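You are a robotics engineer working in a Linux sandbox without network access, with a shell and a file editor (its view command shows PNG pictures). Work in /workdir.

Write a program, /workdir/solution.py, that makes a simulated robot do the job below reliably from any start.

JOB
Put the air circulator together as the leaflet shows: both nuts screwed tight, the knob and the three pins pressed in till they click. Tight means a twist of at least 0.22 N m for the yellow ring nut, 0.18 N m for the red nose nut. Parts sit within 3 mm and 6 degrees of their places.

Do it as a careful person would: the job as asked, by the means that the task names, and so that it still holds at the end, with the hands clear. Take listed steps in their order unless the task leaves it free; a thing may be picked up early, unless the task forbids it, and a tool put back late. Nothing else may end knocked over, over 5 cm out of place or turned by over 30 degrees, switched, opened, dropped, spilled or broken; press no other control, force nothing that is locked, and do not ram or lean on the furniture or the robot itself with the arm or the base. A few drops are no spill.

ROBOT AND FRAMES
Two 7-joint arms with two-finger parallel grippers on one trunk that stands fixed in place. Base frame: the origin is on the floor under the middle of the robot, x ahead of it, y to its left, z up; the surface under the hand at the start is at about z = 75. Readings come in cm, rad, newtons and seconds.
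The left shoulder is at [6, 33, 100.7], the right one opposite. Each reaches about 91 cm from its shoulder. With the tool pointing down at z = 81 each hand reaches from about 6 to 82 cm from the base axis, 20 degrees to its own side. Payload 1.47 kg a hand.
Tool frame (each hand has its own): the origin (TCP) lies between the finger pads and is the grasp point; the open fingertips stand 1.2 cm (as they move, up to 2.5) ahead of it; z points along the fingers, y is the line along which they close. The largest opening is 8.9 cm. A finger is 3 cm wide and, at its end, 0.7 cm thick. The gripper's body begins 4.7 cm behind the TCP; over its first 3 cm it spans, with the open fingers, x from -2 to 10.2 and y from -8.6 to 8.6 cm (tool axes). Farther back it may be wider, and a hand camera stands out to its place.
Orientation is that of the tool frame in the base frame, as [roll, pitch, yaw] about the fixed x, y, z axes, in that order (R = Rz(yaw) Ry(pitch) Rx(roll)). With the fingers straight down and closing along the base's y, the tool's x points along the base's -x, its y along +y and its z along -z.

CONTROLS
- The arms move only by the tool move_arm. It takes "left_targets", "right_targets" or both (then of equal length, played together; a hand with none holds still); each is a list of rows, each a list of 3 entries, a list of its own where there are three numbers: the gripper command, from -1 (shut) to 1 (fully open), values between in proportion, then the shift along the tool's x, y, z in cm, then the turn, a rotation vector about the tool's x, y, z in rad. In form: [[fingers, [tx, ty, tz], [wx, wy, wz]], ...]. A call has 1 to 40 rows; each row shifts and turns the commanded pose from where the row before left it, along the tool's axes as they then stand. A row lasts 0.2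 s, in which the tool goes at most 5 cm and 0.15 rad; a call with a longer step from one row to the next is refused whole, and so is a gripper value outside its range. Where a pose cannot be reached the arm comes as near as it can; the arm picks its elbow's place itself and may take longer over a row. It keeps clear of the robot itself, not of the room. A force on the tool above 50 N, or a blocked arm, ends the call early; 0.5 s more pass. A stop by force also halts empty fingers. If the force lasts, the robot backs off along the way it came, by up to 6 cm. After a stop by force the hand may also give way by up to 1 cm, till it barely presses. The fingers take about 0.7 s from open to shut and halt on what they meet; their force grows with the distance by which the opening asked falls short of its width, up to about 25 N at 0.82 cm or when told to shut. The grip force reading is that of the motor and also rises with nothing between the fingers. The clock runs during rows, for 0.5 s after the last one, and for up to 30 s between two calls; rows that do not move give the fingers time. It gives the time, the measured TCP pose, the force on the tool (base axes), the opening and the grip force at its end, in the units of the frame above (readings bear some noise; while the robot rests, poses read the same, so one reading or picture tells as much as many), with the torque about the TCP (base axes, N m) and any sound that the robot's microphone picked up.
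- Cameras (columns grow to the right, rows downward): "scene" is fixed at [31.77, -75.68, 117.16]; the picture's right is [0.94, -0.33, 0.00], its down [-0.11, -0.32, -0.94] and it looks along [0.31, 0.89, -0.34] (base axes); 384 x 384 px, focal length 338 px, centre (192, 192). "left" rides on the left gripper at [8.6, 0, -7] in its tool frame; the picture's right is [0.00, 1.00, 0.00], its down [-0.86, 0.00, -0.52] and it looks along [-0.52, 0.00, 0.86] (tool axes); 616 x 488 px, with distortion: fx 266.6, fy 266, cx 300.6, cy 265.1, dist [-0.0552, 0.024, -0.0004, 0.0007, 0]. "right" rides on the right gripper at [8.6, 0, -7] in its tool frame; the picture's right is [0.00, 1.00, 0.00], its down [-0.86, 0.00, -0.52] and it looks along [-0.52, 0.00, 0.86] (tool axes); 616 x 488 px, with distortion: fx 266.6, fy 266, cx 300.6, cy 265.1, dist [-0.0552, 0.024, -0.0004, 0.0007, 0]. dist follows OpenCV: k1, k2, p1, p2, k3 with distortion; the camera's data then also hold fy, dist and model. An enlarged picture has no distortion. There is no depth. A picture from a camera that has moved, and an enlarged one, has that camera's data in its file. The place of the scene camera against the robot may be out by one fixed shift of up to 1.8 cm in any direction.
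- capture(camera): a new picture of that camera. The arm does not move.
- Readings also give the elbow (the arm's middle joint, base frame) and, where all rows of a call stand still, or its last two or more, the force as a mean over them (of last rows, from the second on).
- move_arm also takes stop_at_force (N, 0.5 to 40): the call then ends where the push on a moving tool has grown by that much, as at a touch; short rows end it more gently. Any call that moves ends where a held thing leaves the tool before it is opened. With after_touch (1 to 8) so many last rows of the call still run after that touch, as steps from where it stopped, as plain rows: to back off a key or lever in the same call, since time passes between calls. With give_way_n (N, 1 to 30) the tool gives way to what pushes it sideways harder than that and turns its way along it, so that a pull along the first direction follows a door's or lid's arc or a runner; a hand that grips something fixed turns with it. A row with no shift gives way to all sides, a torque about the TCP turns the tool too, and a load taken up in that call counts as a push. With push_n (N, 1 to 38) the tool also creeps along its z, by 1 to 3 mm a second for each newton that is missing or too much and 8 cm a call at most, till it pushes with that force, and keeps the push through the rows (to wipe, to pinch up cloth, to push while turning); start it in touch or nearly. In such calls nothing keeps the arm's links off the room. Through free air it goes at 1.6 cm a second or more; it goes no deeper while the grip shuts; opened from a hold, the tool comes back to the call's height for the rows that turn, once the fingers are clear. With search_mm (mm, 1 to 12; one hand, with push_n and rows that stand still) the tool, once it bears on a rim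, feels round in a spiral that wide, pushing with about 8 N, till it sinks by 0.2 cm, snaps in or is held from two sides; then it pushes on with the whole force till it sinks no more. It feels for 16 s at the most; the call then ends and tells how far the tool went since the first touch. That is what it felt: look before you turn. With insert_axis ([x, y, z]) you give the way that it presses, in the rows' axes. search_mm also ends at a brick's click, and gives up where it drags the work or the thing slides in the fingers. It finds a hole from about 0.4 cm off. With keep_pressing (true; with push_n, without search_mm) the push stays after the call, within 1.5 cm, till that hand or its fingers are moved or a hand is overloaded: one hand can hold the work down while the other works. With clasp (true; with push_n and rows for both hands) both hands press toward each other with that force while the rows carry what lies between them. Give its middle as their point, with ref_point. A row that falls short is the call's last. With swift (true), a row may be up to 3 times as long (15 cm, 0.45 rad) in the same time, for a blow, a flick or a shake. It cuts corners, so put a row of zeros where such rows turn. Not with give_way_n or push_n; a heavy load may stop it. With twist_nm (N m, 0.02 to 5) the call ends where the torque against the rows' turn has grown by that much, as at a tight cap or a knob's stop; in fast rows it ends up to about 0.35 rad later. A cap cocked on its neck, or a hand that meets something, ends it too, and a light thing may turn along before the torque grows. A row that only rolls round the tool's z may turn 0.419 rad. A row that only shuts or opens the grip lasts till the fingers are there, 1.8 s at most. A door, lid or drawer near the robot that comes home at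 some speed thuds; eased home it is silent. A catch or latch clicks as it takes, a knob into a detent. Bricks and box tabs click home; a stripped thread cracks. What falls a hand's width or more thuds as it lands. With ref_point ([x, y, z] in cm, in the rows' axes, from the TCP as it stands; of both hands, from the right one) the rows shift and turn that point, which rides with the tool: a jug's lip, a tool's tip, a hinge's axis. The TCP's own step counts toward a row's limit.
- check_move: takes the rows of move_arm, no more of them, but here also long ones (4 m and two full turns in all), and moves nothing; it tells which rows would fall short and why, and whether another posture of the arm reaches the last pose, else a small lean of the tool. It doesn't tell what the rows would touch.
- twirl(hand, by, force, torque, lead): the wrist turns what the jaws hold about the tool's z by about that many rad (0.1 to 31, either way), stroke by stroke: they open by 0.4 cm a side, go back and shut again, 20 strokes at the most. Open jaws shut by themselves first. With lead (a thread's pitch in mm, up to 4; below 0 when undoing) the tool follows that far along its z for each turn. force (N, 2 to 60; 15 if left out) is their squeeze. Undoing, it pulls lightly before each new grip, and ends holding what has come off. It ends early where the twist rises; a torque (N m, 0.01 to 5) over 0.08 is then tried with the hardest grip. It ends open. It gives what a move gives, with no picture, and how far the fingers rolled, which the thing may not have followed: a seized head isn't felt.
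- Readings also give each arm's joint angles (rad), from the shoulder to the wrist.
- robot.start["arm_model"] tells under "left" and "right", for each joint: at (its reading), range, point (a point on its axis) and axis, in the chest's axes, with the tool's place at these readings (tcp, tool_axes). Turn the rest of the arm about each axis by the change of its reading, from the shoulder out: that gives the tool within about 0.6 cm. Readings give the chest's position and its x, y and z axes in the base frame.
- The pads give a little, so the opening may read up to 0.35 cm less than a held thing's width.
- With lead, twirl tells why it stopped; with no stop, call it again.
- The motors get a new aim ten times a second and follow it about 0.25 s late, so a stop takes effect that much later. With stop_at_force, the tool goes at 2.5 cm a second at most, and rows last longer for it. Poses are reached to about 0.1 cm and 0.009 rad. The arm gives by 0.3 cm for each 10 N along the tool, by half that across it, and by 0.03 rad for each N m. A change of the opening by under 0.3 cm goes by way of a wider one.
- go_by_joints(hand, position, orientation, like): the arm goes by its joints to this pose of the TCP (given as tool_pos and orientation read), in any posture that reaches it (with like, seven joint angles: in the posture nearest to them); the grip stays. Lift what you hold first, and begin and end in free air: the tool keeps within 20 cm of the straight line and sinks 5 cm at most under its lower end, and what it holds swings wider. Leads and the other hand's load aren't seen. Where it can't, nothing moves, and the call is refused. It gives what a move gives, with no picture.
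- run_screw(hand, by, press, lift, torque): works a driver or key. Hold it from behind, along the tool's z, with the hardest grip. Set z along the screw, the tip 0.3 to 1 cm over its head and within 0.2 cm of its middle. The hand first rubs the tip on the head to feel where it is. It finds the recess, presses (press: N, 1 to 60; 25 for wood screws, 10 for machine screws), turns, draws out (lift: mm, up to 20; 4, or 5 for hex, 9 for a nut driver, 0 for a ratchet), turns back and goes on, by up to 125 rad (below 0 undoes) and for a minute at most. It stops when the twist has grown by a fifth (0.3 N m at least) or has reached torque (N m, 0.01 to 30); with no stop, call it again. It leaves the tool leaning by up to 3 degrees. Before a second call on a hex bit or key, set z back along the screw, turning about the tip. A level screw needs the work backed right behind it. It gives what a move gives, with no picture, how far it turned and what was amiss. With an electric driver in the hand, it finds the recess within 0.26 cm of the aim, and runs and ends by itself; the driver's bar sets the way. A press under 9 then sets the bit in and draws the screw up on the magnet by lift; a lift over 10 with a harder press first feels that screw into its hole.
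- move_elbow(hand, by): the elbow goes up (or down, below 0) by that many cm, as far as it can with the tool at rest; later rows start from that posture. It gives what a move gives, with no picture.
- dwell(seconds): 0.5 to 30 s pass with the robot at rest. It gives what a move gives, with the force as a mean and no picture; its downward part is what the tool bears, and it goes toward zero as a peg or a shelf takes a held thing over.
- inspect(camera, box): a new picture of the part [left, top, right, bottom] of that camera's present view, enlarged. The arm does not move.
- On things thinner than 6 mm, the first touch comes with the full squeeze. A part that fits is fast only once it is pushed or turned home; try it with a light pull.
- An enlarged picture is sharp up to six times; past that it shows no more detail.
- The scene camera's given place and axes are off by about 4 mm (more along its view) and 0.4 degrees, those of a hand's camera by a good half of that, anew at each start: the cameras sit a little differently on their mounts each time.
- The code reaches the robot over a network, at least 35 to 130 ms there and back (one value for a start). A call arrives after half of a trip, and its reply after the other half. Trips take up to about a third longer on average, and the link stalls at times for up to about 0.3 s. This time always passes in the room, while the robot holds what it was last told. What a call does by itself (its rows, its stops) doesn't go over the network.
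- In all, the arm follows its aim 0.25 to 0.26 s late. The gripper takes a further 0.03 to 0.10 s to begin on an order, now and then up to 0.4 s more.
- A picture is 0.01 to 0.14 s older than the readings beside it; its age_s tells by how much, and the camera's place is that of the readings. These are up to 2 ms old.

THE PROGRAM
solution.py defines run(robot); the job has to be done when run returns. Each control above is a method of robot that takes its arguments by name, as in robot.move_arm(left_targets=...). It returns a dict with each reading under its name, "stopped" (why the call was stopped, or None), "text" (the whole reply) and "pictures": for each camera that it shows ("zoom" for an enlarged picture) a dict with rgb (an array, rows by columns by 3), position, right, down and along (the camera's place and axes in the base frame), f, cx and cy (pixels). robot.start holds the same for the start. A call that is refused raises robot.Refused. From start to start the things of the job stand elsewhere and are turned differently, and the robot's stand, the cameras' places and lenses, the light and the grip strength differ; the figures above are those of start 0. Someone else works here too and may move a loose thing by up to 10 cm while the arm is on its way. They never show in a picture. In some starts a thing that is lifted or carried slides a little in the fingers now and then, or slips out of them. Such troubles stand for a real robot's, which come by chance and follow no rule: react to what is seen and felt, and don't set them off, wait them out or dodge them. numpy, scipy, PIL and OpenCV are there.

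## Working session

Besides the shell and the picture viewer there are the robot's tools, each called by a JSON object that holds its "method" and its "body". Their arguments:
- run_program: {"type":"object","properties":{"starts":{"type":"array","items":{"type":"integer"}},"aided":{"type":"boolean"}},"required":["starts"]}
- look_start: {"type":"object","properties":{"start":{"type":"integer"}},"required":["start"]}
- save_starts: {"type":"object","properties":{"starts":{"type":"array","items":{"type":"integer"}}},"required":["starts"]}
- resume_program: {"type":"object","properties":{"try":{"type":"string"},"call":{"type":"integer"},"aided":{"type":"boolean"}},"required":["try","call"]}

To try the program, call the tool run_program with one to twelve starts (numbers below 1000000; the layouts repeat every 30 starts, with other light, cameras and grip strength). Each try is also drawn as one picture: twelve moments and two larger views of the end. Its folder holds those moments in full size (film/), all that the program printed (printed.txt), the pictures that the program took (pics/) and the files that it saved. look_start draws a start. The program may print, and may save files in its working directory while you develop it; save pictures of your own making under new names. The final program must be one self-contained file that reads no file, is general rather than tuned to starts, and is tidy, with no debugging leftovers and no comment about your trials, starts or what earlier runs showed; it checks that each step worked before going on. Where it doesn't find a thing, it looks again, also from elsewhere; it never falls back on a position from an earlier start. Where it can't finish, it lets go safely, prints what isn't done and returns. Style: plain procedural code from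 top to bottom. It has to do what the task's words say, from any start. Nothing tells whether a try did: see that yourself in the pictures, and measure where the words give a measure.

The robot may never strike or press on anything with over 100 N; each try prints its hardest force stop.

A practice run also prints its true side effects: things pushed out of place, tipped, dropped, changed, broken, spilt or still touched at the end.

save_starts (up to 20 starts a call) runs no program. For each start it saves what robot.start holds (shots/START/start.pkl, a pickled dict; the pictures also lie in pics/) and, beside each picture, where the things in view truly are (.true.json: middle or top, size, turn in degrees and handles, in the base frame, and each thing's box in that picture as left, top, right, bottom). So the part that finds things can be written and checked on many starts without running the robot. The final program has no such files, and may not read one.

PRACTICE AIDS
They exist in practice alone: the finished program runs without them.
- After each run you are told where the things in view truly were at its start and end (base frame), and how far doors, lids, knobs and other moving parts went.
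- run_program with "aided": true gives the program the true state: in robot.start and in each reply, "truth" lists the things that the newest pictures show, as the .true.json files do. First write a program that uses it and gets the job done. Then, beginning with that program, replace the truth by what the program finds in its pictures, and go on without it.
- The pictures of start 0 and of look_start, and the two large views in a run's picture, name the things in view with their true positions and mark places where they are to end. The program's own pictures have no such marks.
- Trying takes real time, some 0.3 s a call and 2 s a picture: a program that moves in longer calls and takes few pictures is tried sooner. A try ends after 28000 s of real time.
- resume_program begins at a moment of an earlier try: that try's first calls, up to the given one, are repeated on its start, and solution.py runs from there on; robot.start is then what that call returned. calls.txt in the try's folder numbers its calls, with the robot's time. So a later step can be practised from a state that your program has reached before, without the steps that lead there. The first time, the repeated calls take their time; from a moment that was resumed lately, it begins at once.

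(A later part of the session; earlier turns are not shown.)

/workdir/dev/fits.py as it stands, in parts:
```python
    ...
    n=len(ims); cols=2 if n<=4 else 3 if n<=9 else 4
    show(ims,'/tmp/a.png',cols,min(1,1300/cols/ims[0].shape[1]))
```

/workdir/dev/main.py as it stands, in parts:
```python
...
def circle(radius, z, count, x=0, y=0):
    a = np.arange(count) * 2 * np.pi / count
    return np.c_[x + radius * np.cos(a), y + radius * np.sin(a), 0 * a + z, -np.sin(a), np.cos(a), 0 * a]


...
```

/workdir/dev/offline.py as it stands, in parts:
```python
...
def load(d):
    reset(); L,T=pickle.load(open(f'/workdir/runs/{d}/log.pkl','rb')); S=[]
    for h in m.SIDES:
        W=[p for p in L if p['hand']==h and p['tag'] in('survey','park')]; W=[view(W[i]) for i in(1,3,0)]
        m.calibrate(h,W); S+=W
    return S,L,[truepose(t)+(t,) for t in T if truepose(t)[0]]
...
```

```bash
cd /workdir && sed -n 880,1320p dev/main.py
```

```text
def places_on_board(name, near, attempt, stations):
    """Where to look for the middle of a part. Of several pins, one on the side of the given point comes first."""
    places = chart_parts(survey(stations))[name]
    likely = [point for point, score in places[:len(world['to do'])] if score > 0.55 * places[0][1]]
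    likely = sorted(likely, key=lambda point: span(nearest_hand(near), point)) if name == 'pin' else likely[:1]
    likely = likely[attempt // 4:] + likely[:attempt // 4] + [point for point, _ in places[len(likely):]][:1]
    middles, world['put down'] = world['put down'], []
    return middles + [point + MODELS[name]['middle'] * UP for point in likely]


def places_on_fan(name):
    """Where to look for the middle of a small part that has fallen on the fan or close beside it."""
    if name not in SMALL:
        return []
    taken = [carry(world['base'], pose[0]) for other, pose in world['fitted'] if other == name]
    points = locate(name, view_fan(True)[0], np.arange(0.7, 17 if world['fitted'] else 5, 0.6))
    return [point for point in points if norm((point - world['base'][0])[:2]) < 17
            and all(norm(point - 2 * UP - other) > 1.5 for other in taken)][:3]


def find_part(name, near, attempt):
    """The pose of a loose part of this kind, or None."""
    for stations in ([], None, SURVEY + SECOND_SURVEY, None):
        for middle in places_on_fan(name) if stations is None else places_on_board(name, near, attempt, stations):
            pose = measure_part(name, middle)
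            if pose:
                world['loose'] = [(other, p) for other, p in world['loose']
                                  if other != name or name == 'pin' and norm((p - middle)[:2]) > 1.5]
                return pose
    return None


def seat_of(name, ear):
    """The pose in which the part is let go; a nut is then screwed further down."""
    height = PARTS[name]['seat']
    rear, front = fitted('rear guard'), fitted('front guard')
    if name == 'pin':
        lower = carry(rear, EARS[ear])
        upper = min(carry(front, EARS), key=lambda hole: norm(hole - lower))
        between = upper if fitted('pin') else (upper + lower) / 2
        return np.r_[between[:2], upper[2] + height], UPRIGHT
    if name == 'front guard':
        return rear[0] + height * UP, yawed(heading(rear[1]))
    return carry(world['base'], height * UP + STEM * (name == 'knob')), world['base'][1]


def free_spot(name):
    """A clear place on the board, if possible within easy reach of both hands."""
    points = np.insert(GRID, 2, 0, axis=2)
    room = np.min([distance for distance, top in obstacles(points) if top > world['level'] + 0.1], 0)
    room = np.minimum(room, distance_from(1 - world['mat']) + 0.3 * PARTS[name]['size'] + 2) - PARTS[name]['size']
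    far = np.maximum(span('left', points), span('right', points))
    score = np.minimum(room, 8) - 5 * np.maximum(3 - room, 0) - 0.25 * np.maximum(far - 60, 0)
    return np.r_[GRID[np.unravel_index(score.argmax(), score.shape)], world['level']], UPRIGHT


# ---------------------------------------------------------------- choosing a grip

def grip_at(corner, lean, width):
    """The tool pose that has the lowest corner of the fingertips at this point."""
    R = leaning(0, lean)
    return np.array(corner, float) - R @ [np.copysign(1.5, -lean - 1e-9), 0, fingertip(width)], R


def spun(grips, costs):
    """The grips and their costs at each spin about the axis of the part."""
    return compose((ZERO, yawed(SPINS)[:, None]), grips), np.tile(costs, (len(SPINS), 1))


def fitting_grips(name):
    """Tool poses in the frame of the part that suit its seat, with a cost for each."""
    part = PARTS[name]
    grips, costs = [], []
    for lean in np.radians([0, 15, 22, 30, 38, 46, 55, -15, -25, -35, -45]):
        sin, cos = abs(np.sin(lean)), np.cos(lean)
        for floor in part['floors']:
            for inset in (0.35, 0.6, 1, 1.5, 1.8, 2.4):
                low = max(floor + inset * sin / cos, part['band'][0])
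                high = min(part['band'][1], floor + (3 - inset * cos) / (sin + 1e-9))
                rise = (low + high) / 2 - floor
                across, deep = inset * cos + rise * sin, rise * cos - inset * sin
                if high - low > 0.6:
                    for rim in {-part.get('rim', 0), part.get('rim', 0)}:
                        grips.append(grip_at((np.copysign(inset, -lean - 1e-9), rim, floor), lean, part['width']))
                        costs.append(0.7 / (high - low) + 0.3 / min(across, 3 - across, deep)
                                     + 0.15 * abs(across - 1.5) + 0.4 * (lean < 0))
    grips, costs = spun([np.array(column) for column in zip(*grips)], costs)
    if 'rim' in part:
        between_ears = np.cos(3 * np.arctan2(grips[0][..., 1], grips[0][..., 0])) < -0.95
        costs[~between_ears] = np.inf
    return grips, costs


def carrying_grips(name):
    """Tool poses from all round a small part, good enough to carry it and turn it over, with a cost for each."""
    part = PARTS[name]
    lean, across, deep = np.reshape(np.meshgrid(range(5, 360, 10), np.linspace(-1, 1, 5), [0.3, 0.55, 0.8]), (3, -1))
    R = leaning(0, np.radians(lean))
    p = carry((np.mean(part['band']) * UP, R), np.c_[across, 0 * deep, deep - fingertip(part['width'])])
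    return spun((p, R), 0.6 / deep + 0.6 / (1.5 - abs(across)))


def grip_cost(hand, poses, width, lift):
    lean = np.arccos(np.clip(-poses[1][..., 2, 2], -1, 1))
    return awkwardness(hand, poses, gripper(width), lift) + 0.6 * lean + 12 * np.maximum(lean - 0.7, 0) ** 2


def plan_move(name, pose, goals, grips, costs):
    """The hand, the grip and the goal that best take the part from its pose to one of the goals, or None.

    A goal may be spun about its axis, that of a guard by thirds. Each grip that has failed makes way for others.
    """
    part = PARTS[name]
    turns = np.arange(0, len(SPINS), len(SPINS) // 3 if name in GUARDS else 1)
    starts = compose(pose, grips)
    for side in world['failed']:
        costs = costs + 1.5 * (starts[1][..., 1] @ side) ** 10 + 0.3 * world['chance'].random(costs.shape)
    best, plan = np.inf, None
    for hand in SIDES:
        take = costs + grip_cost(hand, starts, part['width'] + 1.8, 4)
        for goal in goals if np.isfinite(take.min()) else []:
            put = grip_cost(hand, compose(goal, grips), part['width'] + 0.9, part['hover'])
            put = np.array([np.roll(put, -k, 0) for k in turns])
            total = take + put.min(0) + 4 * tilt(goal[1])
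            k = np.unravel_index(total.argmin(), total.shape)
            if total[k] < best:
                turned = goal[0], goal[1] @ yawed(SPINS[turns[put.argmin(0)[k]]])
                best, plan = total[k], (hand, (grips[0][k], grips[1][k]), turned)
    if plan:
        world['failed'].append(compose(pose, plan[1])[1][:, 1])
    return plan


# ---------------------------------------------------------------- handling a part

def load_of(name, held):
    size = PARTS[name]['size']
    return [(*carry(held, size * UP), size)]


def measure_in_hand(hand, name, held):
    """The pose of the part in the tool frame, in case it slid, or None if it isn't seen there."""
    pose = compose(tool(hand), held)
    size = PARTS[name]['size']
    view = close_view(hand, carry(pose, MODELS[name]['middle'] * UP), 3 if name == 'impeller' else size + 1.4)
    side = pose[1].T @ tool(hand)[1][:, 1]
    square = yawed(np.arctan2(-side[0], side[1]) * (name not in GUARDS))
    spread = [0.25, 0.25, 0.25, 0.06, 0.06, 0.03] if name in GUARDS else [0.2, 0.03, 0.2, 0.015, 0.05, 0]
    for wide in (1, 3):
        (p, R), score = fit(name, (pose[0], pose[1] @ square), [view], wide * np.array(spread), 0.6 * wide)
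        if score > 0.4:
            R, sight = R @ square.T, unit(p - view['eye'])
            if name not in GUARDS and norm(p - pose[0]) < 0.4 and norm(rotvec(R @ pose[1].T)) < 0.07:
                # It hasn't slid, so the grip tells its distance and tilt better than one picture does.
                p, R = p - 0.7 * sight * ((p - pose[0]) @ sight), turn(rotvec(R @ pose[1].T) / 2) @ pose[1]
            return compose(inverse(tool(hand)), (p, R))
    return None


def sight_collar(hand, held):
    """The pose of the rear guard in the tool frame, measured against the collar of the shaft that its hub surrounds."""
    view = close_view(hand, carry(world['base'], MODELS['collar']['middle'] * UP), 4.5)
    (seen, _), collar_score = fit('collar', world['base'], [view], [0.2, 0.2, 0, 0, 0, 0], 0.5)
    view['eye'] = view['eye'] + world['base'][0] - seen
    pose = compose(tool(hand), held)
    (p, _), score = fit('rear guard', pose, [view], [0.2, 0.2, 0.12, 0.01, 0.01, 0], 0.5)
    return compose(inverse(tool(hand)), (p, pose[1])) if min(score, collar_score) > 0.35 else held


def pick_up(hand, name, pose, grip):
    """Takes the part and lifts it a little; gives its pose in the tool frame, or None with the hand empty and clear."""
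    part = PARTS[name]
    p, R = compose(pose, grip)
    away = 3.5 * unit(UP - R[2, 1] * R[:, 1])
    make_way(hand)
    set_fingers(hand, part['width'] + 1.8)
    if not travel(hand, (p + away, R)):
        return None
    view = close_view(hand, carry(pose, MODELS[name]['middle'] * UP), 3 if name == 'impeller' else part['size'] + 1.4)
    seen, score = fit(name, pose, [view], [*0.15 - 0.13 * pose[1][2] ** 2, 0.003, 0.003, 0.005 * (name in GUARDS)], 0.5)
    if score < 0.35:
        return None
    pose = np.r_[seen[0][:2], pose[0][2]], pose[1]
    goal = compose(pose, grip)
    if settle(hand, (goal[0] + away, R), within=0.15):
        settle(hand, goal, within=0.1)
    if norm(tool(hand)[0] - goal[0]) < 0.4:
        work_fingers(hand, 0)
        if holds(hand, part['width']):
            held = inverse(grip)[0] + [1, 0, 1] * (carry(inverse(tool(hand)), pose[0]) - inverse(grip)[0]), grip[1].T
            if feel(hand, 1.5 * UP, 9) and holds(hand, part['width']):
                return held
    let_go(hand, part['width'] + 1.8, away)
    return None


def let_go(hand, width, away):
    work_fingers(hand, width)
    feel(hand, away, 12)


def press(hand, force, search):
    down = (-tool(hand)[1].T @ UP).tolist()
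    options = dict(search_mm=search) if search else {}
    play(hand, [(ZERO, ZERO)] * 5, push_n=force, insert_axis=down, **options)


def bring_over(hand, name, held, seat, hover):
    """Carries the part to that height over the seat and measures it there; gives its pose in the hand, or None."""
    if not travel(hand, compose(raised(seat, hover), inverse(held)), load_of(name, held)):
        return None
    return measure_in_hand(hand, name, held) if holds(hand, PARTS[name]['width']) else None


def height_over(hand, held, seat):
    return carry(tool(hand), held[0])[2] - seat[0][2]


def insert(hand, name, held, seat):
    """Fits the held part to its seat by touch. Tells whether it went home; if not, it is lifted clear again."""
    part = PARTS[name]
    for attempt in range(3):
        held = bring_over(hand, name, held, seat, part['hover'])
        if not held:
            return False
        world['clicks'] = 0
        entry = seat[0] + np.r_[world['chance'].normal(size=2) * 0.06 * attempt, part['entry'] + 0.35], seat[1]
        free = settle(hand, compose(entry, inverse(held)), held[0])
        if free and name == 'rear guard':
            held = sight_collar(hand, held)
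            free = settle(hand, compose(entry, inverse(held)), held[0])
        touched = not (free and feel(hand, -(height_over(hand, held, seat) + 0.7) * UP, 3))
        for search in part['searches'] if touched else ():
            left = height_over(hand, held, seat)
            if left < part['entry'] + 0.3 and (left > 0.25 or 'snaps' in part and not world['clicks']):
                press(hand, part['push'], 0 if world['clicks'] else search)
        left = height_over(hand, held, seat)
        if touched and holds(hand, part['width']) and left < (0.6 if world['clicks'] else part.get('slack', 0.3)):
            return True
        feel(hand, (part['hover'] - left) * UP, 12)
    return False


def set_down(hand, name, held, spot):
    """Puts the held part on the board in this pose, turned as suits the arm, and leaves it there."""
    part = PARTS[name]
    turned = yawed(SPINS) @ spot[1]
    cost = grip_cost(hand, compose((spot[0], turned), inverse(held)), part['width'] + 0.9, 4)
    spot = spot[0], turned[cost.argmin()] if np.isfinite(cost.min()) else compose(tool(hand), held)[1]
    if holds(hand, part['width']):
        held = bring_over(hand, name, held, spot, 3) or held
    if holds(hand, part['width']):
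        settle(hand, compose(raised(spot, 0.6), inverse(held)), held[0], within=0.2)
        feel(hand, -(height_over(hand, held, spot) + 1.5) * UP, 2)
        world['put down'] = [carry(compose(tool(hand), held), MODELS[name]['middle'] * UP)]
    let_go(hand, part['width'] + 1.8, 4 * UP)


def move_aside(name, pose):
    """Puts a part on a clear spot, where either hand can take it, as nearly upright as one grip allows."""
    part = PARTS[name]
    goals = [free_spot(name)]
    for lean in SMALL[name][1] if name in SMALL else ():
        height = part['size'] * np.sin(lean) + max(-part['height'] * np.cos(lean), 0) + 0.4
        goals += [(goals[0][0] + height * UP, yawed(azimuth) @ turn([0, lean, 0])) for azimuth in SPINS[::4]]
    plan = plan_move(name, pose, goals, *(carrying_grips if name in SMALL else fitting_grips)(name))
    if plan:
        hand, grip, goal = plan
        held = pick_up(hand, name, pose, grip)
        if held:
            world['failed'] = []
            set_down(hand, name, held, goal)


def tighten(name, seat):
    """Screws the nut down if it is seen to sit on its thread; tells whether it reached its twist."""
    part = PARTS[name]
    hand = nearest_hand(seat[0])
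    grip = (part['floors'][0] + 0.1 + fingertip(part['width'])) * UP
    R = leaning(bearing(hand, seat[0]), 0)
    make_way(hand)
    set_fingers(hand, part['width'] + 1.8)
    if not travel(hand, (seat[0] + grip + 3 * UP, R)):
        return False
    view = close_view(hand, seat[0] + UP, part['size'] + 1.4)
    (p, upright), score = fit(name, seat, [view], [0.08, 0.08, 0.3, 0.05, 0.05, 0], 0.9)
    if score < 0.35 or tilt(upright) > 0.12 or p[2] > seat[0][2] + 0.4:
        return False
    p, tight = np.r_[(p + seat[0])[:2] / 2, min(p[2], seat[0][2])] + grip, False
    if settle(hand, (p, R)):
        for _ in range(6):
            why = call('twirl', hand=hand, by=31, force=15, lead=1.25, torque=part['twist'])['stopped'] or ''
            set_fingers(hand, float(reading(hand, 'grip_width')))
            (_, _, z), R = tool(hand)
            tight = 'torque asked for' in why
            if tight or 'nothing' in why or z < seat[0][2] + grip[2] - part['thread'] - 0.4:
                break
            settle(hand, (np.r_[p[:2], z], leaning(heading(R), 0)), within=0.08)
    let_go(hand, part['width'] + 2.2, 2.5 * UP)
    return tight


def draw_fan_nearer():
    """Pulls the base by its tongue as far as a hand needs to stand upright over the shaft."""
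    base = world['base']
    hand = nearest_hand(base[0])
    shifts = np.outer(np.arange(0, 4.3, 0.1), -base[1][:, 0])
    shift = shifts[np.argmin(abs(span(hand, base[0] + shifts) - UPRIGHT_REACH + 0.3))]
    if span(hand, base[0]) < UPRIGHT_REACH + 0.3:
        return True
    for name, point in list(world['loose']):
        if any(np.hypot(x - point[0], y - point[1]) < outer + PARTS[name]['size'] + 0.7 and name in SMALL
               for x, y, _, outer, _ in fan_tubes((base[0] + shift, base[1]))):
            pose = measure_part(name, point + MODELS[name]['middle'] * UP)
            if pose:
                world['loose'] = [thing for thing in world['loose'] if thing[1] is not point]
                move_aside(name, pose)
                chart_parts(survey([]))
    leans = np.radians([0, 15, 25, 35])
    grips = [compose(base, compose((STEM, yawed(spin)), grip_at((-1.5 * np.cos(lean) ** 4, 0, 0.4), lean, 6.4)))
             for spin in (0, np.pi) for lean in leans]
    p, R = (np.array(column) for column in zip(*grips))
    cost = awkwardness(hand, (p, R), gripper(8.9), 4) + np.tile(leans, 2)
    goal = grips[cost.argmin()]
    make_way(hand)
    set_fingers(hand, 8.9)
    if np.isfinite(cost.min()) and travel(hand, raised(goal, 3.5)):
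        if settle(hand, goal, within=0.15):
            work_fingers(hand, 0)
            if holds(hand, 6.45):
                glide(hand, [(goal[0] + shift + 0.5 * unit(shift), goal[1])], step=0.4)
                moved = tool(hand)[0] - goal[0]
                world['base'] = base[0] + moved * [1, 1, 0], base[1]
        let_go(hand, 8.9, 4 * UP)
    return look_at_fan() is not None


# ---------------------------------------------------------------- the job

def inspect_seat(name, ear, firm):
    """Gives the pose of the part on its seat, or None if it isn't there, and whether it sits. If so, it is noted."""
    part = PARTS[name]
    ball = seat_of(name, ear)[0] + MODELS[name]['middle'] * UP, min(part['size'], 2.3) + 2
    views = view_fan(False) if name in GUARDS else look_at_fan(ball)
    if not views:
        return None, False
    seat = raised(seat_of(name, ear), -part.get('thread', 0))
    spread = [0.3, 0.3, 0.4, 0.04, 0.04, 0.04] if name in GUARDS else [0.15, 0.15, 0.5, 0.08, 0.08, 0]
    (p, R), score = fit(name, seat, views[-1], spread, 1.2)
    if score < 0.4:
        if name in GUARDS:
            look_at_fan()
        return None, False
    sits = (firm and abs(p[2] - seat[0][2]) < (0.5 if 'snaps' in part else 0.33) and norm((p - seat[0])[:2]) < 0.5
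            and tilt(R) < (0.025 if name in GUARDS else 0.12)
            and abs(heading(seat[1].T @ R)) < (0.025 if name == 'front guard' else 0.06))
    if sits:
        if name == 'rear guard':
            world['base'] = np.r_[p[:2], world['level']], world['base'][1]
        world['fitted'].append((name, compose(inverse(world['base']), (np.r_[p[:2], seat[0][2]], yawed(heading(R))))))
    return (p, R), sits


def take_to_seat(name, ear, pose):
    """Takes the part from this pose to its seat and lets it go there; tells whether it was ever on its way."""
    part = PARTS[name]
    plan = (name == 'pin' or tilt(pose[1]) < 0.6) and plan_move(name, pose, [seat_of(name, ear)], *fitting_grips(name))
    if not plan:
        move_aside(name, pose)
        return False
    hand, grip, seat = plan
    held = pick_up(hand, name, pose, grip)
    if not held:
        return False
    if insert(hand, name, held, seat):
        let_go(hand, part['width'] + 0.9, part['hover'] * UP)
    else:
        set_down(hand, name, held, free_spot(name))
    return True


def fit_part(name, ear):
    """One step of the leaflet; tells whether the part is seen to sit."""
    nut = 'twist' in PARTS[name]
    pose, brought, threaded = None, False, False
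    world['failed'], world['put down'] = [], []
    for attempt in range(12):
        seat = seat_of(name, ear)
        pose = pose or find_part(name, seat[0], attempt)
        if pose and not threaded:
            brought |= take_to_seat(name, ear, pose)
        pose = None
        if brought:
            world['loose'].append((name, seat[0]))
            pose, sits = inspect_seat(name, ear, not nut or tighten(name, seat))
            world['loose'] = [thing for thing in world['loose'] if thing[1] is not seat[0]]
            if sits:
                return True
            threaded = nut and pose is not None and tilt(pose[1]) < 0.12 and pose[0][2] < seat[0][2] + 0.3
    return False


def get_bearings():
    """Rests both arms, calibrates their cameras and finds the board and the base; tells whether that worked."""
    for hand in SIDES:
        take_rest_posture(hand)
    views = survey(SURVEY)
    for hand in SIDES:
        calibrate(hand, [view for view in views if view['hand'] == hand])
    for again in (False, True):
        views += survey(SECOND_SURVEY) if again else []
        base = chart_room(views) and chart_base(views)
        if base:
            world['base'] = base
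            chart_parts(views)
            return look_at_fan() is not None
    return False


def run(robot):
    start = robot.start
    world.clear()
    world.update({
        'robot': robot, 'readings': start, 'chance': np.random.default_rng(0),
        'shoulders': {hand: np.add(start['chest position'], start['arm_model'][hand]['point'][0]) for hand in SIDES},
        'fingers': dict.fromkeys(SIDES, 1.), 'mount error': dict.fromkeys(SIDES, ZERO), 'cameras': {}, 'green': {},
        'level': 75 + BOARD_THICKNESS, 'clicks': 0, 'failed': [], 'put down': [], 'loose': [], 'fitted': [], 'to do': list(STEPS)})
    ready = get_bearings()
    while ready and world['to do'] and fit_part(*world['to do'][0]):
        name, _ = world['to do'].pop(0)
        if name == 'knob':
            ready = draw_fan_nearer()
    if 'base' in world:
        park(*SIDES)
    if world['to do']:
        print('Not fitted:', ', '.join(name for name, _ in world['to do']))
    else:
        print('The air circulator is assembled.')
```

```bash
cd /workdir && dev/lg 025_start40 320 392 | cut -c1-220
```

```text
 320 738.4 fit#26 track_fan base score 0.68 [61.53 -0.61 75.9] moved [0. -0.06 0.] tilt 0.0 yaw 0.2 | err [-0.07 -0.11 0.] yaw 0 tilt 0
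 320 738.4 < look_at_fan ..
 320 738.4 fit#27 inspect_seat knob score 0.82 [49.35 -0.62 77.99] moved [-0.01 0.04 0.09] tilt 0.6 yaw 0.2 | err [-0.05 -0.01 0.09] yaw 109 tilt 0
 320 738.4 < inspect_seat ([49.35 -0.62 77.99], True)
 320 738.4 ===== knob ok L+0 x3
 320 738.4 > draw_fan_nearer
 320 738.4 < draw_fan_nearer True
 320 738.4 ===== rear guard 0
 320 738.4 > find_part rear guard [61.53 -0.61 84.9] 0
 321 744.7 move_ r 19 [36. -41.88 108.09] F [-0.6 0.4 0.3] w 8.89 J-2.6,1.5,2.3,2.6,-0.6,1.1,-0.4 
 322 750.1 go_by r 0 [35.98 -42.05 107.98] F [0.5 0.3 0.5] w 8.89 J-0.1,-1.0,-0.5,2.7,0.3,1.0,-1.1 
 324 750.1 chart imp:47/19=1.08 rea:68/33=0.68 fro:63/-37=0.84,79/15=0.29,80/-13=0.27 rin:47/-12=0.99 nos:55/-18=0.97 pin:40/-13=0.91,44/-17=0.89,45/-29=0.76
 325 757.7 move_ l 27 [68.88 35.1 97.76] F [0.1 -0.6 0.] w 8.88 J0.0,0.6,-0.1,1.2,0.1,1.3,1.2 
 327 761.6 move_ l 16 [57.02 30.05 94.33] F [0.2 -0.1 0.3] w 8.88 J0.0,-0.1,-0.0,2.5,-1.3,0.2,1.4 
 328 761.6 fit#28 measure_part rear guard score 0.84 [69. 32.57 75.91] moved [0.69 -0.01 0.01] tilt 0.2 yaw 53.6 | err [-0.1 -0.01 0.01] yaw 174 tilt 0
 328 761.6 fit#29 <genexpr> rear guard mouth score 0.00 [69. 32.57 75.91] moved [0. 0. 0.] tilt 0.2 yaw 53.6 
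 328 761.6 fit#30 <genexpr> rear guard mouth score 0.00 [68.99 32.59 83.66] moved [0. 0. 0.] tilt 179.8 yaw 53.6 
 328 761.6 < find_part [69. 32.57 75.9]
 328 761.6 plan rear guard L+0 grip [-8.82 0. 5.78] roll -0.5>-0.9 stretch 51>52 
 328 761.6 > pick_up left rear guard [69. 32.57 75.9] [-8.82 0. 5.78]
 329 772.6 move_ l 15 [63.62 25.53 85.19] F [0. 0.4 -0.1] w 2.19 J0.0,0.5,0.1,1.7,-0.1,0.9,-0.5 
 330 772.6 fit#31 pick_up rear guard score 0.17 [69.06 32.53 75.9] moved [0.06 -0.04 0.] tilt 0.0 yaw 53.7 | err [1.27 9.12 0.] yaw 175 tilt 0
 330 772.6 < pick_up None
 330 772.6 > find_part rear guard [61.53 -0.61 84.9] 1
 331 777.0 move_ l 18 [36.1 41.81 108.01] F [0.6 -1.1 0.1] w 2.19 J-0.2,-1.0,-0.4,2.6,0.4,1.1,-1.3 
 332 778.3 move_ l 1 [36.1 41.8 108.04] F [-0.6 -0.4 0.7] w 8.88 J-0.2,-1.0,-0.4,2.6,0.4,1.1,-1.3 
 334 778.3 chart imp:47/19=1.08 rea:67/23=0.66 fro:63/-37=0.85,80/13=0.31,80/-13=0.22 rin:47/-12=1.00 nos:55/-18=0.97 pin:40/-13=0.94,44/-17=0.89,45/-29=0.80
 335 783.9 move_ l 18 [55.45 22.74 94.13] F [0.1 -0.7 0.6] w 8.88 J-1.0,-0.4,1.3,2.6,0.4,-0.0,0.2 
 337 787.8 move_ l 16 [68.01 25.87 97.66] F [-1.2 0.3 -0.2] w 8.88 J-2.4,-0.8,2.1,1.2,0.7,1.5,0.9 
 338 787.8 fit#32 measure_part rear guard score 0.84 [67.69 23.42 75.9] moved [0.63 0.01 0.] tilt 0.2 yaw -65.2 | err [-0.11 0.01 0.] yaw 175 tilt 0
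 338 787.8 fit#33 <genexpr> rear guard mouth score 0.00 [67.69 23.42 75.9] moved [0. 0. 0.] tilt 0.2 yaw -65.2 
 338 787.8 fit#34 <genexpr> rear guard mouth score 0.00 [67.66 23.42 83.65] moved [0. 0. 0.] tilt 179.8 yaw -65.2 
 338 787.8 < find_part [67.69 23.42 75.9]
 338 787.8 plan rear guard L+0 grip [-8.82 -0.3 5.78] roll 0.5>-0.1 stretch 50>59 
 338 787.8 > pick_up left rear guard [67.69 23.42 75.9] [-8.82 -0.3 5.78]
 339 796.6 move_ l 11 [63.73 31.54 85.21] F [0. -1.2 -0.5] w 2.23 J-2.4,-0.7,2.2,1.7,0.6,1.1,0.1 
 340 796.6 fit#35 pick_up rear guard score 0.80 [67.62 23.46 75.89] moved [-0.08 0.04 -0.01] tilt 0.0 yaw -65.1 | err [-0.18 0.05 -0.01] yaw 175 tilt 0
 341 797.6 move_ l 1 stop=5 [63.64 31.26 85.18] F [-0.3 -0.6 -0.4] w 2.23 J-2.4,-0.7,2.2,1.7,0.6,1.1,0.1 
 342 799.5 move_ l 7 stop=5 [63.57 31.2 81.69] F [0. -0.4 -0.1] w 2.23 J-2.4,-0.8,2.2,1.7,0.7,1.0,0.0 
 343 800.3 move_ l 1 stop=5 [63.53 31.33 81.69] F [-0.2 -0.7 0.8] w 2.23 J-2.4,-0.8,2.2,1.7,0.7,1.0,0.0 
 344 801.1 move_ l 1 stop=5 [63.7 31.25 81.73] F [0.1 -0.2 1.1] w 2.23 J-2.4,-0.8,2.2,1.7,0.7,1.0,0.0 
 345 801.8 move_ l 1 stop=5 [63.65 31.34 81.64] F [-0.7 -0.6 0.1] w 2.23 J-2.4,-0.8,2.2,1.7,0.7,1.0,0.0 
 346 803.0 move_ l 1 [63.67 31.35 81.64] F [-0.5 -0.1 -0.3] w 0.16 J-2.4,-0.8,2.2,1.7,0.7,1.0,0.0 
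 347 804.1 move_ l 1 [63.67 31.35 81.64] F [-0.8 -0.1 1.6] w 2.25 J-2.4,-0.8,2.2,1.7,0.7,1.0,0.0 
 348 806.5 move_ l 9 stop=12 [63.66 31.44 85.12] F [0.8 -1. 0.4] w 2.25 J-2.4,-0.7,2.2,1.7,0.7,1.1,0.1 
 348 806.5 < pick_up None
 348 806.5 > find_part rear guard [61.53 -0.61 84.9] 2
 349 811.2 move_ l 21 [36.01 42.16 108.02] F [-0.7 -1.1 0.7] w 2.25 J-2.6,1.4,2.3,2.6,-0.5,1.1,-0.5 
 350 815.9 go_by l 0 [35.96 41.96 107.95] F [-1.2 0.2 -0.2] w 2.25 J-0.1,-1.0,-0.5,2.7,0.3,1.0,-1.1 
 351 817.1 move_ l 1 [35.95 41.97 107.96] F [-0.5 -1. -0.1] w 8.89 J-0.1,-1.0,-0.5,2.7,0.3,1.0,-1.1 
 353 817.1 chart imp:47/19=1.08 rea:66/23=0.65 fro:63/-37=0.85,79/15=0.35,80/-13=0.26 rin:47/-12=1.00 nos:55/-18=0.96 pin:40/-13=0.96,43/-17=0.90,45/-29=0.73
 354 824.6 move_ l 25 [67.99 25.44 97.72] F [0.5 0.5 0.] w 8.89 J0.1,0.6,0.0,1.3,-0.0,1.3,1.0 
 356 828.7 move_ l 17 [54.93 25.29 94.3] F [0.3 -0.6 -0.2] w 8.89 J0.2,-0.1,-0.1,2.7,0.1,-0.1,-0.1 
 357 828.7 fit#36 measure_part rear guard score 0.84 [67.13 23.28 75.91] moved [0.69 0.05 0.01] tilt 0.1 yaw 51.1 | err [-0.05 -0.05 0.01] yaw 171 tilt 0
 357 828.7 fit#37 <genexpr> rear guard mouth score 0.00 [67.13 23.28 75.91] moved [0. 0. 0.] tilt 0.1 yaw 51.1 
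 357 828.7 fit#38 <genexpr> rear guard mouth score 0.00 [67.14 23.29 83.66] moved [0. 0. 0.] tilt 179.9 yaw 51.1 
 357 828.7 < find_part [67.13 23.28 75.9]
 357 828.7 plan rear guard L+0 grip [4.41 -7.64 5.78] roll 1.6>-0.9 stretch 63>52 
 357 828.7 > pick_up left rear guard [67.13 23.28 75.9] [4.41 -7.64 5.78]
 358 840.6 move_ l 25 [73.55 22.3 100.88] F [-0.5 0.4 0.5] w 2.28 J0.2,1.0,-0.0,0.4,0.0,1.7,1.5 left SHORT: row 21 (row 21: the arm is stretched; short by 2.4 cm and 0.07 rad)
 359 842.8 move_ l 11 [72.75 22.43 101.11] F [-0.1 -0.7 -0.5] w 2.28 J0.2,1.0,-0.0,0.4,0.0,1.7,1.6 left SHORT: row 7 (row 7: the arm is stretched; short by 3.2 cm and 0.017 rad)
 360 849.4 move_ l 30 [35.76 41.68 108.16] F [-0.6 0.2 -0.5] w 2.28 J-0.1,-1.0,-0.5,2.7,0.3,1.0,-1.1 
 361 850.2 go_by l 0 [35.97 42.02 107.96] F [0.4 0.1 0.5] w 2.28 J-0.0,-1.0,-0.5,2.7,0.3,1.0,-1.1 
 362 856.6 move_ l 33 [73.35 22.69 101.34] F [-0.3 -0.4 0.4] w 2.28 J0.2,1.0,-0.1,0.4,0.1,1.7,1.5 left SHORT: row 29 (row 29: the arm is stretched; short by 2.6 cm and 0.07 rad)
 363 858.8 move_ l 11 [72.7 22.64 101.03] F [-0.1 0.2 0.5] w 2.28 J0.2,1.0,-0.0,0.4,0.0,1.8,1.6 left SHORT: row 7 (row 7: the arm is stretched; short by 3.4 cm and 0.017 rad)
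 363 858.8 < pick_up None
 363 858.8 > find_part rear guard [61.53 -0.61 84.9] 3
 364 865.5 move_ l 30 [35.85 41.97 107.99] F [-1.4 -0.1 0.9] w 2.28 J-0.0,-1.0,-0.5,2.7,0.2,1.0,-1.1 
 365 866.6 move_ l 1 [35.85 41.96 107.99] F [0.6 0.1 0.7] w 8.85 J-0.0,-1.0,-0.5,2.7,0.2,1.0,-1.1 
 367 866.6 chart imp:47/19=1.08 rea:67/23=0.67 fro:63/-37=0.85,79/17=0.31,80/-13=0.28 rin:47/-12=1.00 nos:55/-18=0.97 pin:40/-13=0.97,44/-17=0.90,45/-29=0.80
 368 871.5 move_ l 13 [55.86 28.33 94.43] F [0.2 0.3 -0.3] w 8.85 J0.8,-0.2,-0.6,2.5,1.1,0.1,-1.3 
 370 875.5 move_ l 17 [68.57 24.79 97.78] F [-0.6 0. -0.1] w 8.85 J0.4,0.6,-0.4,1.2,0.3,1.4,0.6 
 371 875.5 fit#39 measure_part rear guard score 0.84 [67.11 23.28 75.89] moved [0.58 0.01 -0.01] tilt 0.0 yaw 51.0 | err [-0.07 -0.05 -0.01] yaw 171 tilt 0
 371 875.5 fit#40 <genexpr> rear guard mouth score 0.00 [67.11 23.28 75.89] moved [0. 0. 0.] tilt 0.0 yaw 51.0 
 371 875.5 fit#41 <genexpr> rear guard mouth score 0.00 [67.11 23.28 83.64] moved [0. 0. 0.] tilt 180.0 yaw 51.0 
 371 875.5 < find_part [67.11 23.28 75.9]
 371 875.5 plan rear guard L+0 grip [-8.82 0. 5.78] roll -0.4>-0.9 stretch 51>52 
 371 875.5 > pick_up left rear guard [67.11 23.28 75.9] [-8.82 0. 5.78]
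 372 886.2 move_ l 13 [61.63 16.5 85.23] F [-0.2 -0.3 -0.3] w 2.21 J0.4,0.5,-0.2,1.7,0.1,0.9,-0.4 
 373 886.2 fit#42 pick_up rear guard score 0.80 [67.16 23.26 75.89] moved [0.05 -0.02 -0.01] tilt 0.1 yaw 51.0 | err [-0.02 -0.07 -0.01] yaw 171 tilt 0
 374 888.5 move_ l 8 stop=5 [61.68 16.32 81.63] F [-1.1 -0.5 -0.4] w 2.21 J0.4,0.6,-0.2,1.7,0.1,0.9,-0.5 
 375 889.2 move_ l 1 stop=5 [61.62 16.45 81.65] F [-0.4 0.3 0.1] w 2.21 J0.4,0.5,-0.2,1.8,0.1,0.8,-0.5 
 376 890.2 move_ l 1 [61.61 16.43 81.65] F [0.6 -0.6 0.1] w 0.3 J0.4,0.5,-0.2,1.8,0.1,0.8,-0.5 
 377 891.5 move_ l 4 stop=9 [61.64 16.38 83.22] F [-0.2 1. -0.2] w 0.3 J0.4,0.5,-0.2,1.7,0.1,0.9,-0.5 
 377 891.5 < pick_up [-0.04 -8.82 5.72]
 377 891.5 > insert left rear guard [-0.04 -8.82 5.72] [61.53 -0.61 84.9]
 378 894.9 move_ l 14 [52.74 -0.76 98.67] F [0.1 -0.4 -0.8] w 0.3 J0.6,0.4,0.1,1.5,-0.0,1.3,-0.9 
 379 894.9 fit#43 measure_in_hand rear guard score 0.59 [61.51 -0.47 92.85] moved [-0.06 0.17 -0.12] tilt 1.4 yaw 1.9 | err [-0.04 0.02 0.15] yaw 122 tilt 1
 380 898.3 move_ l 13 stop=5 [52.57 -0.53 92.61] F [-0.1 -0.4 -0.9] w 0.3 J0.6,0.4,0.0,1.7,-0.0,1.1,-1.0 
 381 899.1 move_ l 1 stop=5 [52.7 -0.48 92.48] F [-0.4 -0.4 -0.9] w 0.3 J0.6,0.4,0.0,1.7,-0.0,1.1,-1.0 
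 382 899.1 fit#44 sight_collar collar score 0.79 [61.57 -0.61 75.9] moved [0.04 0.01 0.] tilt 0.0 yaw 0.2 | err [-0.03 -0.11 0.] yaw 0 tilt 0
 382 899.1 fit#45 sight_collar rear guard score 0.59 [61.52 -0.58 86.78] moved [-0.06 0.04 -0.04] tilt 0.7 yaw 0.1 | err [-0.04 -0.01 0.08] yaw 121 tilt 1
 383 901.5 move_ l 7 stop=3 [52.67 -0.54 90.45] F [0.5 -1.1 -0.9] w 0.3 J0.6,0.4,0.0,1.7,-0.0,1.0,-1.0 STOP7: TOUCH
 383 901.5 < insert True
 384 902.4 move_ l 1 [52.67 -0.55 90.45] F [-1.3 0.7 -0.7] w 1.43 J0.6,0.4,0.0,1.7,-0.0,1.0,-1.0 
 385 907.2 move_ l 21 stop=12 [52.68 -0.35 98.58] F [0.2 0.8 -0.9] w 1.43 J0.6,0.3,0.0,1.6,-0.0,1.2,-1.0 
 385 907.2 > inspect_seat rear guard 0 True
 386 911.4 move_ l 18 [35.83 41.93 107.76] F [0. 0.3 0.8] w 1.43 J0.1,-1.1,-0.6,2.7,0.1,1.0,-1.0 
 387 912.7 move_ l 1 [35.83 41.92 107.78] F [0.1 -0.1 0.1] w 8.88 J0.1,-1.1,-0.6,2.7,0.1,1.0,-1.0 
 388 919.3 move_ r 30 [54.41 5.81 100.11] F [0.1 0.6 -0.1] w 8.89 J-1.4,-1.0,1.7,1.4,0.3,1.2,1.3 
 390 926.9 move_ r 35 [61.03 -10.1 100.05] F [-0.4 -0.2 -0.2] w 8.89 J-2.3,-0.4,2.4,1.7,1.1,1.3,-1.9 
 391 926.9 fit#46 inspect_seat rear guard score 0.82 [61.63 -0.52 84.86] moved [0.1 0.09 -0.04] tilt 0.1 yaw 0.6 | err [-0.04 0.02 -0.04] yaw 121 tilt 0
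 391 926.9 < inspect_seat ([61.63 -0.52 84.86], True)
 391 926.9 ===== rear ok L+0 x4
 391 926.9 ===== ring nut 0
 391 926.9 > find_part ring nut [61.63 -0.52 85.9] 0
 392 931.1 move_ r 16 [36.29 -42.31 107.86] F [-0.1 -1.2 0.4] w 8.89 J-2.8,1.2,2.4,2.7,-0.2,1.0,-0.8 
```

```bash
cd /workdir && ls runs/025_start40 | head -30; cat dev/build.sh; cat dev/dbg.py | head -150
```

```text
calls.txt
film
film.png
fits
log.txt
pics
printed.txt
solution.py
world_247.pkl
world_320.pkl
world_391.pkl
world_490.pkl
world_519.pkl
#!/bin/bash
# build.sh [stop_after] [resume pickle] [extra hook file]
cd /workdir
{ cat dev/main.py dev/dbg.py; echo "STOP_AFTER = ${1:-99}"; echo "RESUME = '${2}'"; [ -n "$3" ] && cat $3; } > solution.py
python3 -c "import ast;ast.parse(open('solution.py').read())"


# ======== development hooks ========
import os, pickle, time, sys
np.set_printoptions(precision=2, suppress=True, linewidth=200)
_D = dict(n=0, calls=0, truth={}, best=0)
_KEY = {'speed knob':'knob','nose':'nose nut','ring nut':'ring nut','push pin':'pin','impeller':'impeller','rear':'rear guard','black front':'front guard','circulator base':'base'}
def _log(*a, loud=False):
    t = ' '.join(str(x) for x in a)
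    with open('log.txt', 'a') as f: f.write('%4d %6.1f ' % (_D['calls'], world['readings']['t']) + t + '\n')
    if loud: print(t)
def _true(t):
    k = [v for n, v in _KEY.items() if n in t['name']]
    if not k or 'foot_top_z' not in t: return None
    k = k[0]; a = np.radians(t['yaw'] + 90); off = {'rear guard':1.1,'front guard':1.1,'impeller':.45,'base':-2.4}.get(k, 0)
    return k, np.array([t['centre'][0]-off*np.cos(a), t['centre'][1]-off*np.sin(a), t['foot_top_z'][0]]), t['yaw']+90, t['tilt']
def _why(t):
    t = t.split('; the commanded pose')[0].replace('the force on the tool changed by as much as was asked', 'TOUCH').replace('stopped in row ', 'STOP').replace(' (left hand)', '').replace(' (right hand)', '')
    return t[:200]
_call = call
def call(control, **k):
    r = _call(control, **k); _D['calls'] += 1
    if 'text' not in r: _log('REFUSED', control, r['stopped'], loud=True)
    if r.get('truth'): _D['truth'] = [x for x in map(_true, r['truth']) if x]
    if 'left_tool_pos' in r and control not in ('capture', 'inspect'):
        h = k.get('hand') or ('left' if 'left_targets' in k else 'right')
        extra = [l[:200].replace(' hand out of reach, approached as far as the arm can', ' SHORT').replace('tool went since the first touch', 'went') for l in r['text'].split('\n') if not l.startswith(('left_','right_','chest','t:','left joints','right joints','stopped','stops so far'))]
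        opts = {a: b for a, b in k.items() if a in ('stop_at_force','push_n','search_mm','torque')}
        _log('    ', control[:5], h[0], len(k.get(h+'_targets', [])), ' '.join('%s=%s' % (a[:4], b) for a, b in opts.items()), np.array(r[h+'_tool_pos']), 'F', np.array(r[h+'_ft_force']), 'w', r[h+'_grip_width'], 'J' + ','.join('%.1f' % j for j in r[h+'_joint angles']), _why(r['stopped'] or ''), *extra)
    return r
def _pack(v):
    return dict({k: v[k] for k in ('eye','axes','lens','tool','hand') if k in v}, png=cv2.imencode('.png', v['rgb'])[1], hidden=cv2.imencode('.png', v['hidden'])[1])
def _record(kind, name, start, views, spread, reach, res):
    if name == 'fingers': _log('fingers', res[0][0], round(res[1], 2)); return
    (p, R), sc = res; _D['n'] += 1; who = sys._getframe(2).f_code.co_name
    tr = [t for t in _D['truth'] if t[0] == ('base' if name == 'collar' else name)]
    tr = min(tr, key=lambda t: norm(t[1]-p)) if tr else None
    mid = p + PARTS[name]['height']/2*R[:,2]*[1,1,0] if name in PARTS else p
    _log('  fit#%d' % _D['n'], who, name, 'score %.2f' % sc, p, 'moved', p-start[0], 'tilt %.1f' % np.degrees(tilt(R)), 'yaw %.1f' % np.degrees(heading(R)),
         ('| err %s yaw %.0f tilt %.0f' % (mid-tr[1], tr[2], tr[3])) if tr else '')
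    os.makedirs('fits', exist_ok=True)
    pickle.dump(dict(who=who, name=name, start=start, views=[_pack(v) for v in views], spread=spread, reach=reach, result=res, truth=tr), open('fits/%03d.pkl' % _D['n'], 'wb'))
_fit, _best = fit, best_fit
def fit(name, pose, views, spread, reach):
    res = _fit(name, pose, views, spread, reach)
    if not _D['best']: _record('fit', name, pose, views, spread, reach, res)
    return res
def best_fit(name, middle, rotations, views, spread, reach):
    _D['best'] = 1; res = _best(name, middle, rotations, views, spread, reach); _D['best'] = 0
    _record('best', name, (middle - MODELS[name]['middle']*UP, UPRIGHT), views, spread, reach, res); return res
def _short(x):
    if isinstance(x, tuple) and len(x) == 2 and isinstance(x[0], np.ndarray): return str(x[0])
    if isinstance(x, tuple): return '(' + ', '.join(_short(y) for y in x) + ')'
    if isinstance(x, (list, dict)): return '..'
    return str(x)
def _trace(fn, loud=False):
    f = globals()[fn]
    def g(*a):
        _log('>', fn, *[_short(x) for x in a]); r = f(*a); _log('<', fn, _short(r)); return r
    globals()[fn] = g
for _f in ('pick_up','insert','set_down','move_aside','tighten','draw_fan_nearer','inspect_seat','find_part','look_at_fan'): _trace(_f)
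_chart = chart_parts
def chart_parts(views):
    r = _chart(views); _log('  chart', ' '.join(k[:3] + ':' + ','.join('%.0f/%.0f=%.2f' % (p[0], p[1], s) for p, s in v) for k, v in r.items())); return r
_plan = plan_move
def plan_move(name, pose, goals, grips, costs):
    r = _plan(name, pose, goals, grips, costs); _D['plans'] = _D.get('plans', 0) + 1
    if r:
        h, g, s = r; a, b = compose(pose, g), compose(s, g); lean = np.arctan2(g[1][2,0], -g[1][2,2])
        _D['plan'] = '%s%+.0f' % (h[0].upper(), np.degrees(lean))
        _log('  plan', name, _D['plan'], 'grip', g[0], 'roll %.1f>%.1f stretch %.0f>%.0f' % (swing_and_roll(h,a)[1], swing_and_roll(h,b)[1], stretch(h,a), stretch(h,b)), 'lean %.0f>%.0f goal tilt %.0f' % (np.degrees(tilt(-a[1])), np.degrees(tilt(-b[1])), np.degrees(tilt(s[1]))) if len(goals) > 1 or tilt(pose[1]) > .1 else '')
    else: _log('  plan', name, 'NONE')
    return r
_fit_part = fit_part
def fit_part(name, ear):
    if len(STEPS) - len(world['to do']) >= STOP_AFTER: return False
    pickle.dump({k: v for k, v in world.items() if k not in ('robot','readings')}, open('world_%d.pkl' % _D['calls'], 'wb'))
    _D['plans'] = 0; _log('=====', name, ear); r = _fit_part(name, ear)
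    _log('=====', name[:5], 'ok' if r else 'FAILED', _D.get('plan'), 'x%d' % _D['plans'] if _D['plans'] != 1 else '', loud=not r or _D['plans'] != 1); return r
_bearings = get_bearings
def get_bearings():
    if not RESUME: return _bearings()
    world.update(pickle.load(open(RESUME, 'rb'))); _D['calls'] = int(RESUME.split('_')[-1][:-4]); return True
```

```bash
cd /workdir && grep -h " w 0\.[0-2][0-9]* " runs/02*/log.txt | awk '{for(i=1;i<=NF;i++) if($i=="w") print $(i+1)}' | sort | uniq -c
```

```text
      1 0.0
      1 0.16
      2 0.19
     24 0.21
      1 0.22
      9 0.23
     26 0.29
```

```bash
cd /workdir && cat > /tmp/areas.py <<'E'
import pickle,sys,glob,numpy as np,cv2
ims=[]
for run in sys.argv[1:]:
    f=sorted(glob.glob(f'runs/{run}/world_*.pkl'),key=lambda s:int(s.split('_')[-1][:-4]))[0]
    w=pickle.load(open(f,'rb'))
    im=np.zeros(w['mat'].shape+(3,),np.uint8)+60
    im[w['zone']]=(90,90,90)
    im[w['mat']>0]=(60,140,60)
    im[w['areas'][2][0]==0]=(80,160,200)
    im[w['areas'][3][0]==0]=(255,255,255)
    for n,p in w['loose']:
        r={'rear guard':11.3,'front guard':11.3,'impeller':7.6}.get(n,1.5)
        cv2.circle(im,(int((p[1]+80)*4),int((p[0]-25)*4)),int(r*4),(0,0,255),1)
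    p=w['base'][0]; cv2.circle(im,(int((p[1]+80)*4),int((p[0]-25)*4)),40,(0,0,0),2)
    im=im[::-1,::-1].copy(); cv2.putText(im,run,(5,15),0,0.5,(0,255,255))
    ims.append(cv2.resize(im,None,fx=.6,fy=.6,interpolation=cv2.INTER_AREA))
while len(ims)%4: ims.append(0*ims[0])
cv2.imwrite('/tmp/a.png',np.vstack([np.hstack(ims[i:i+4]) for i in range(0,len(ims),4)]))
E
python3 /tmp/areas.py 025_start40 $(ls runs | grep -E "^02[0-2]_")
```

```text
(no output)
```

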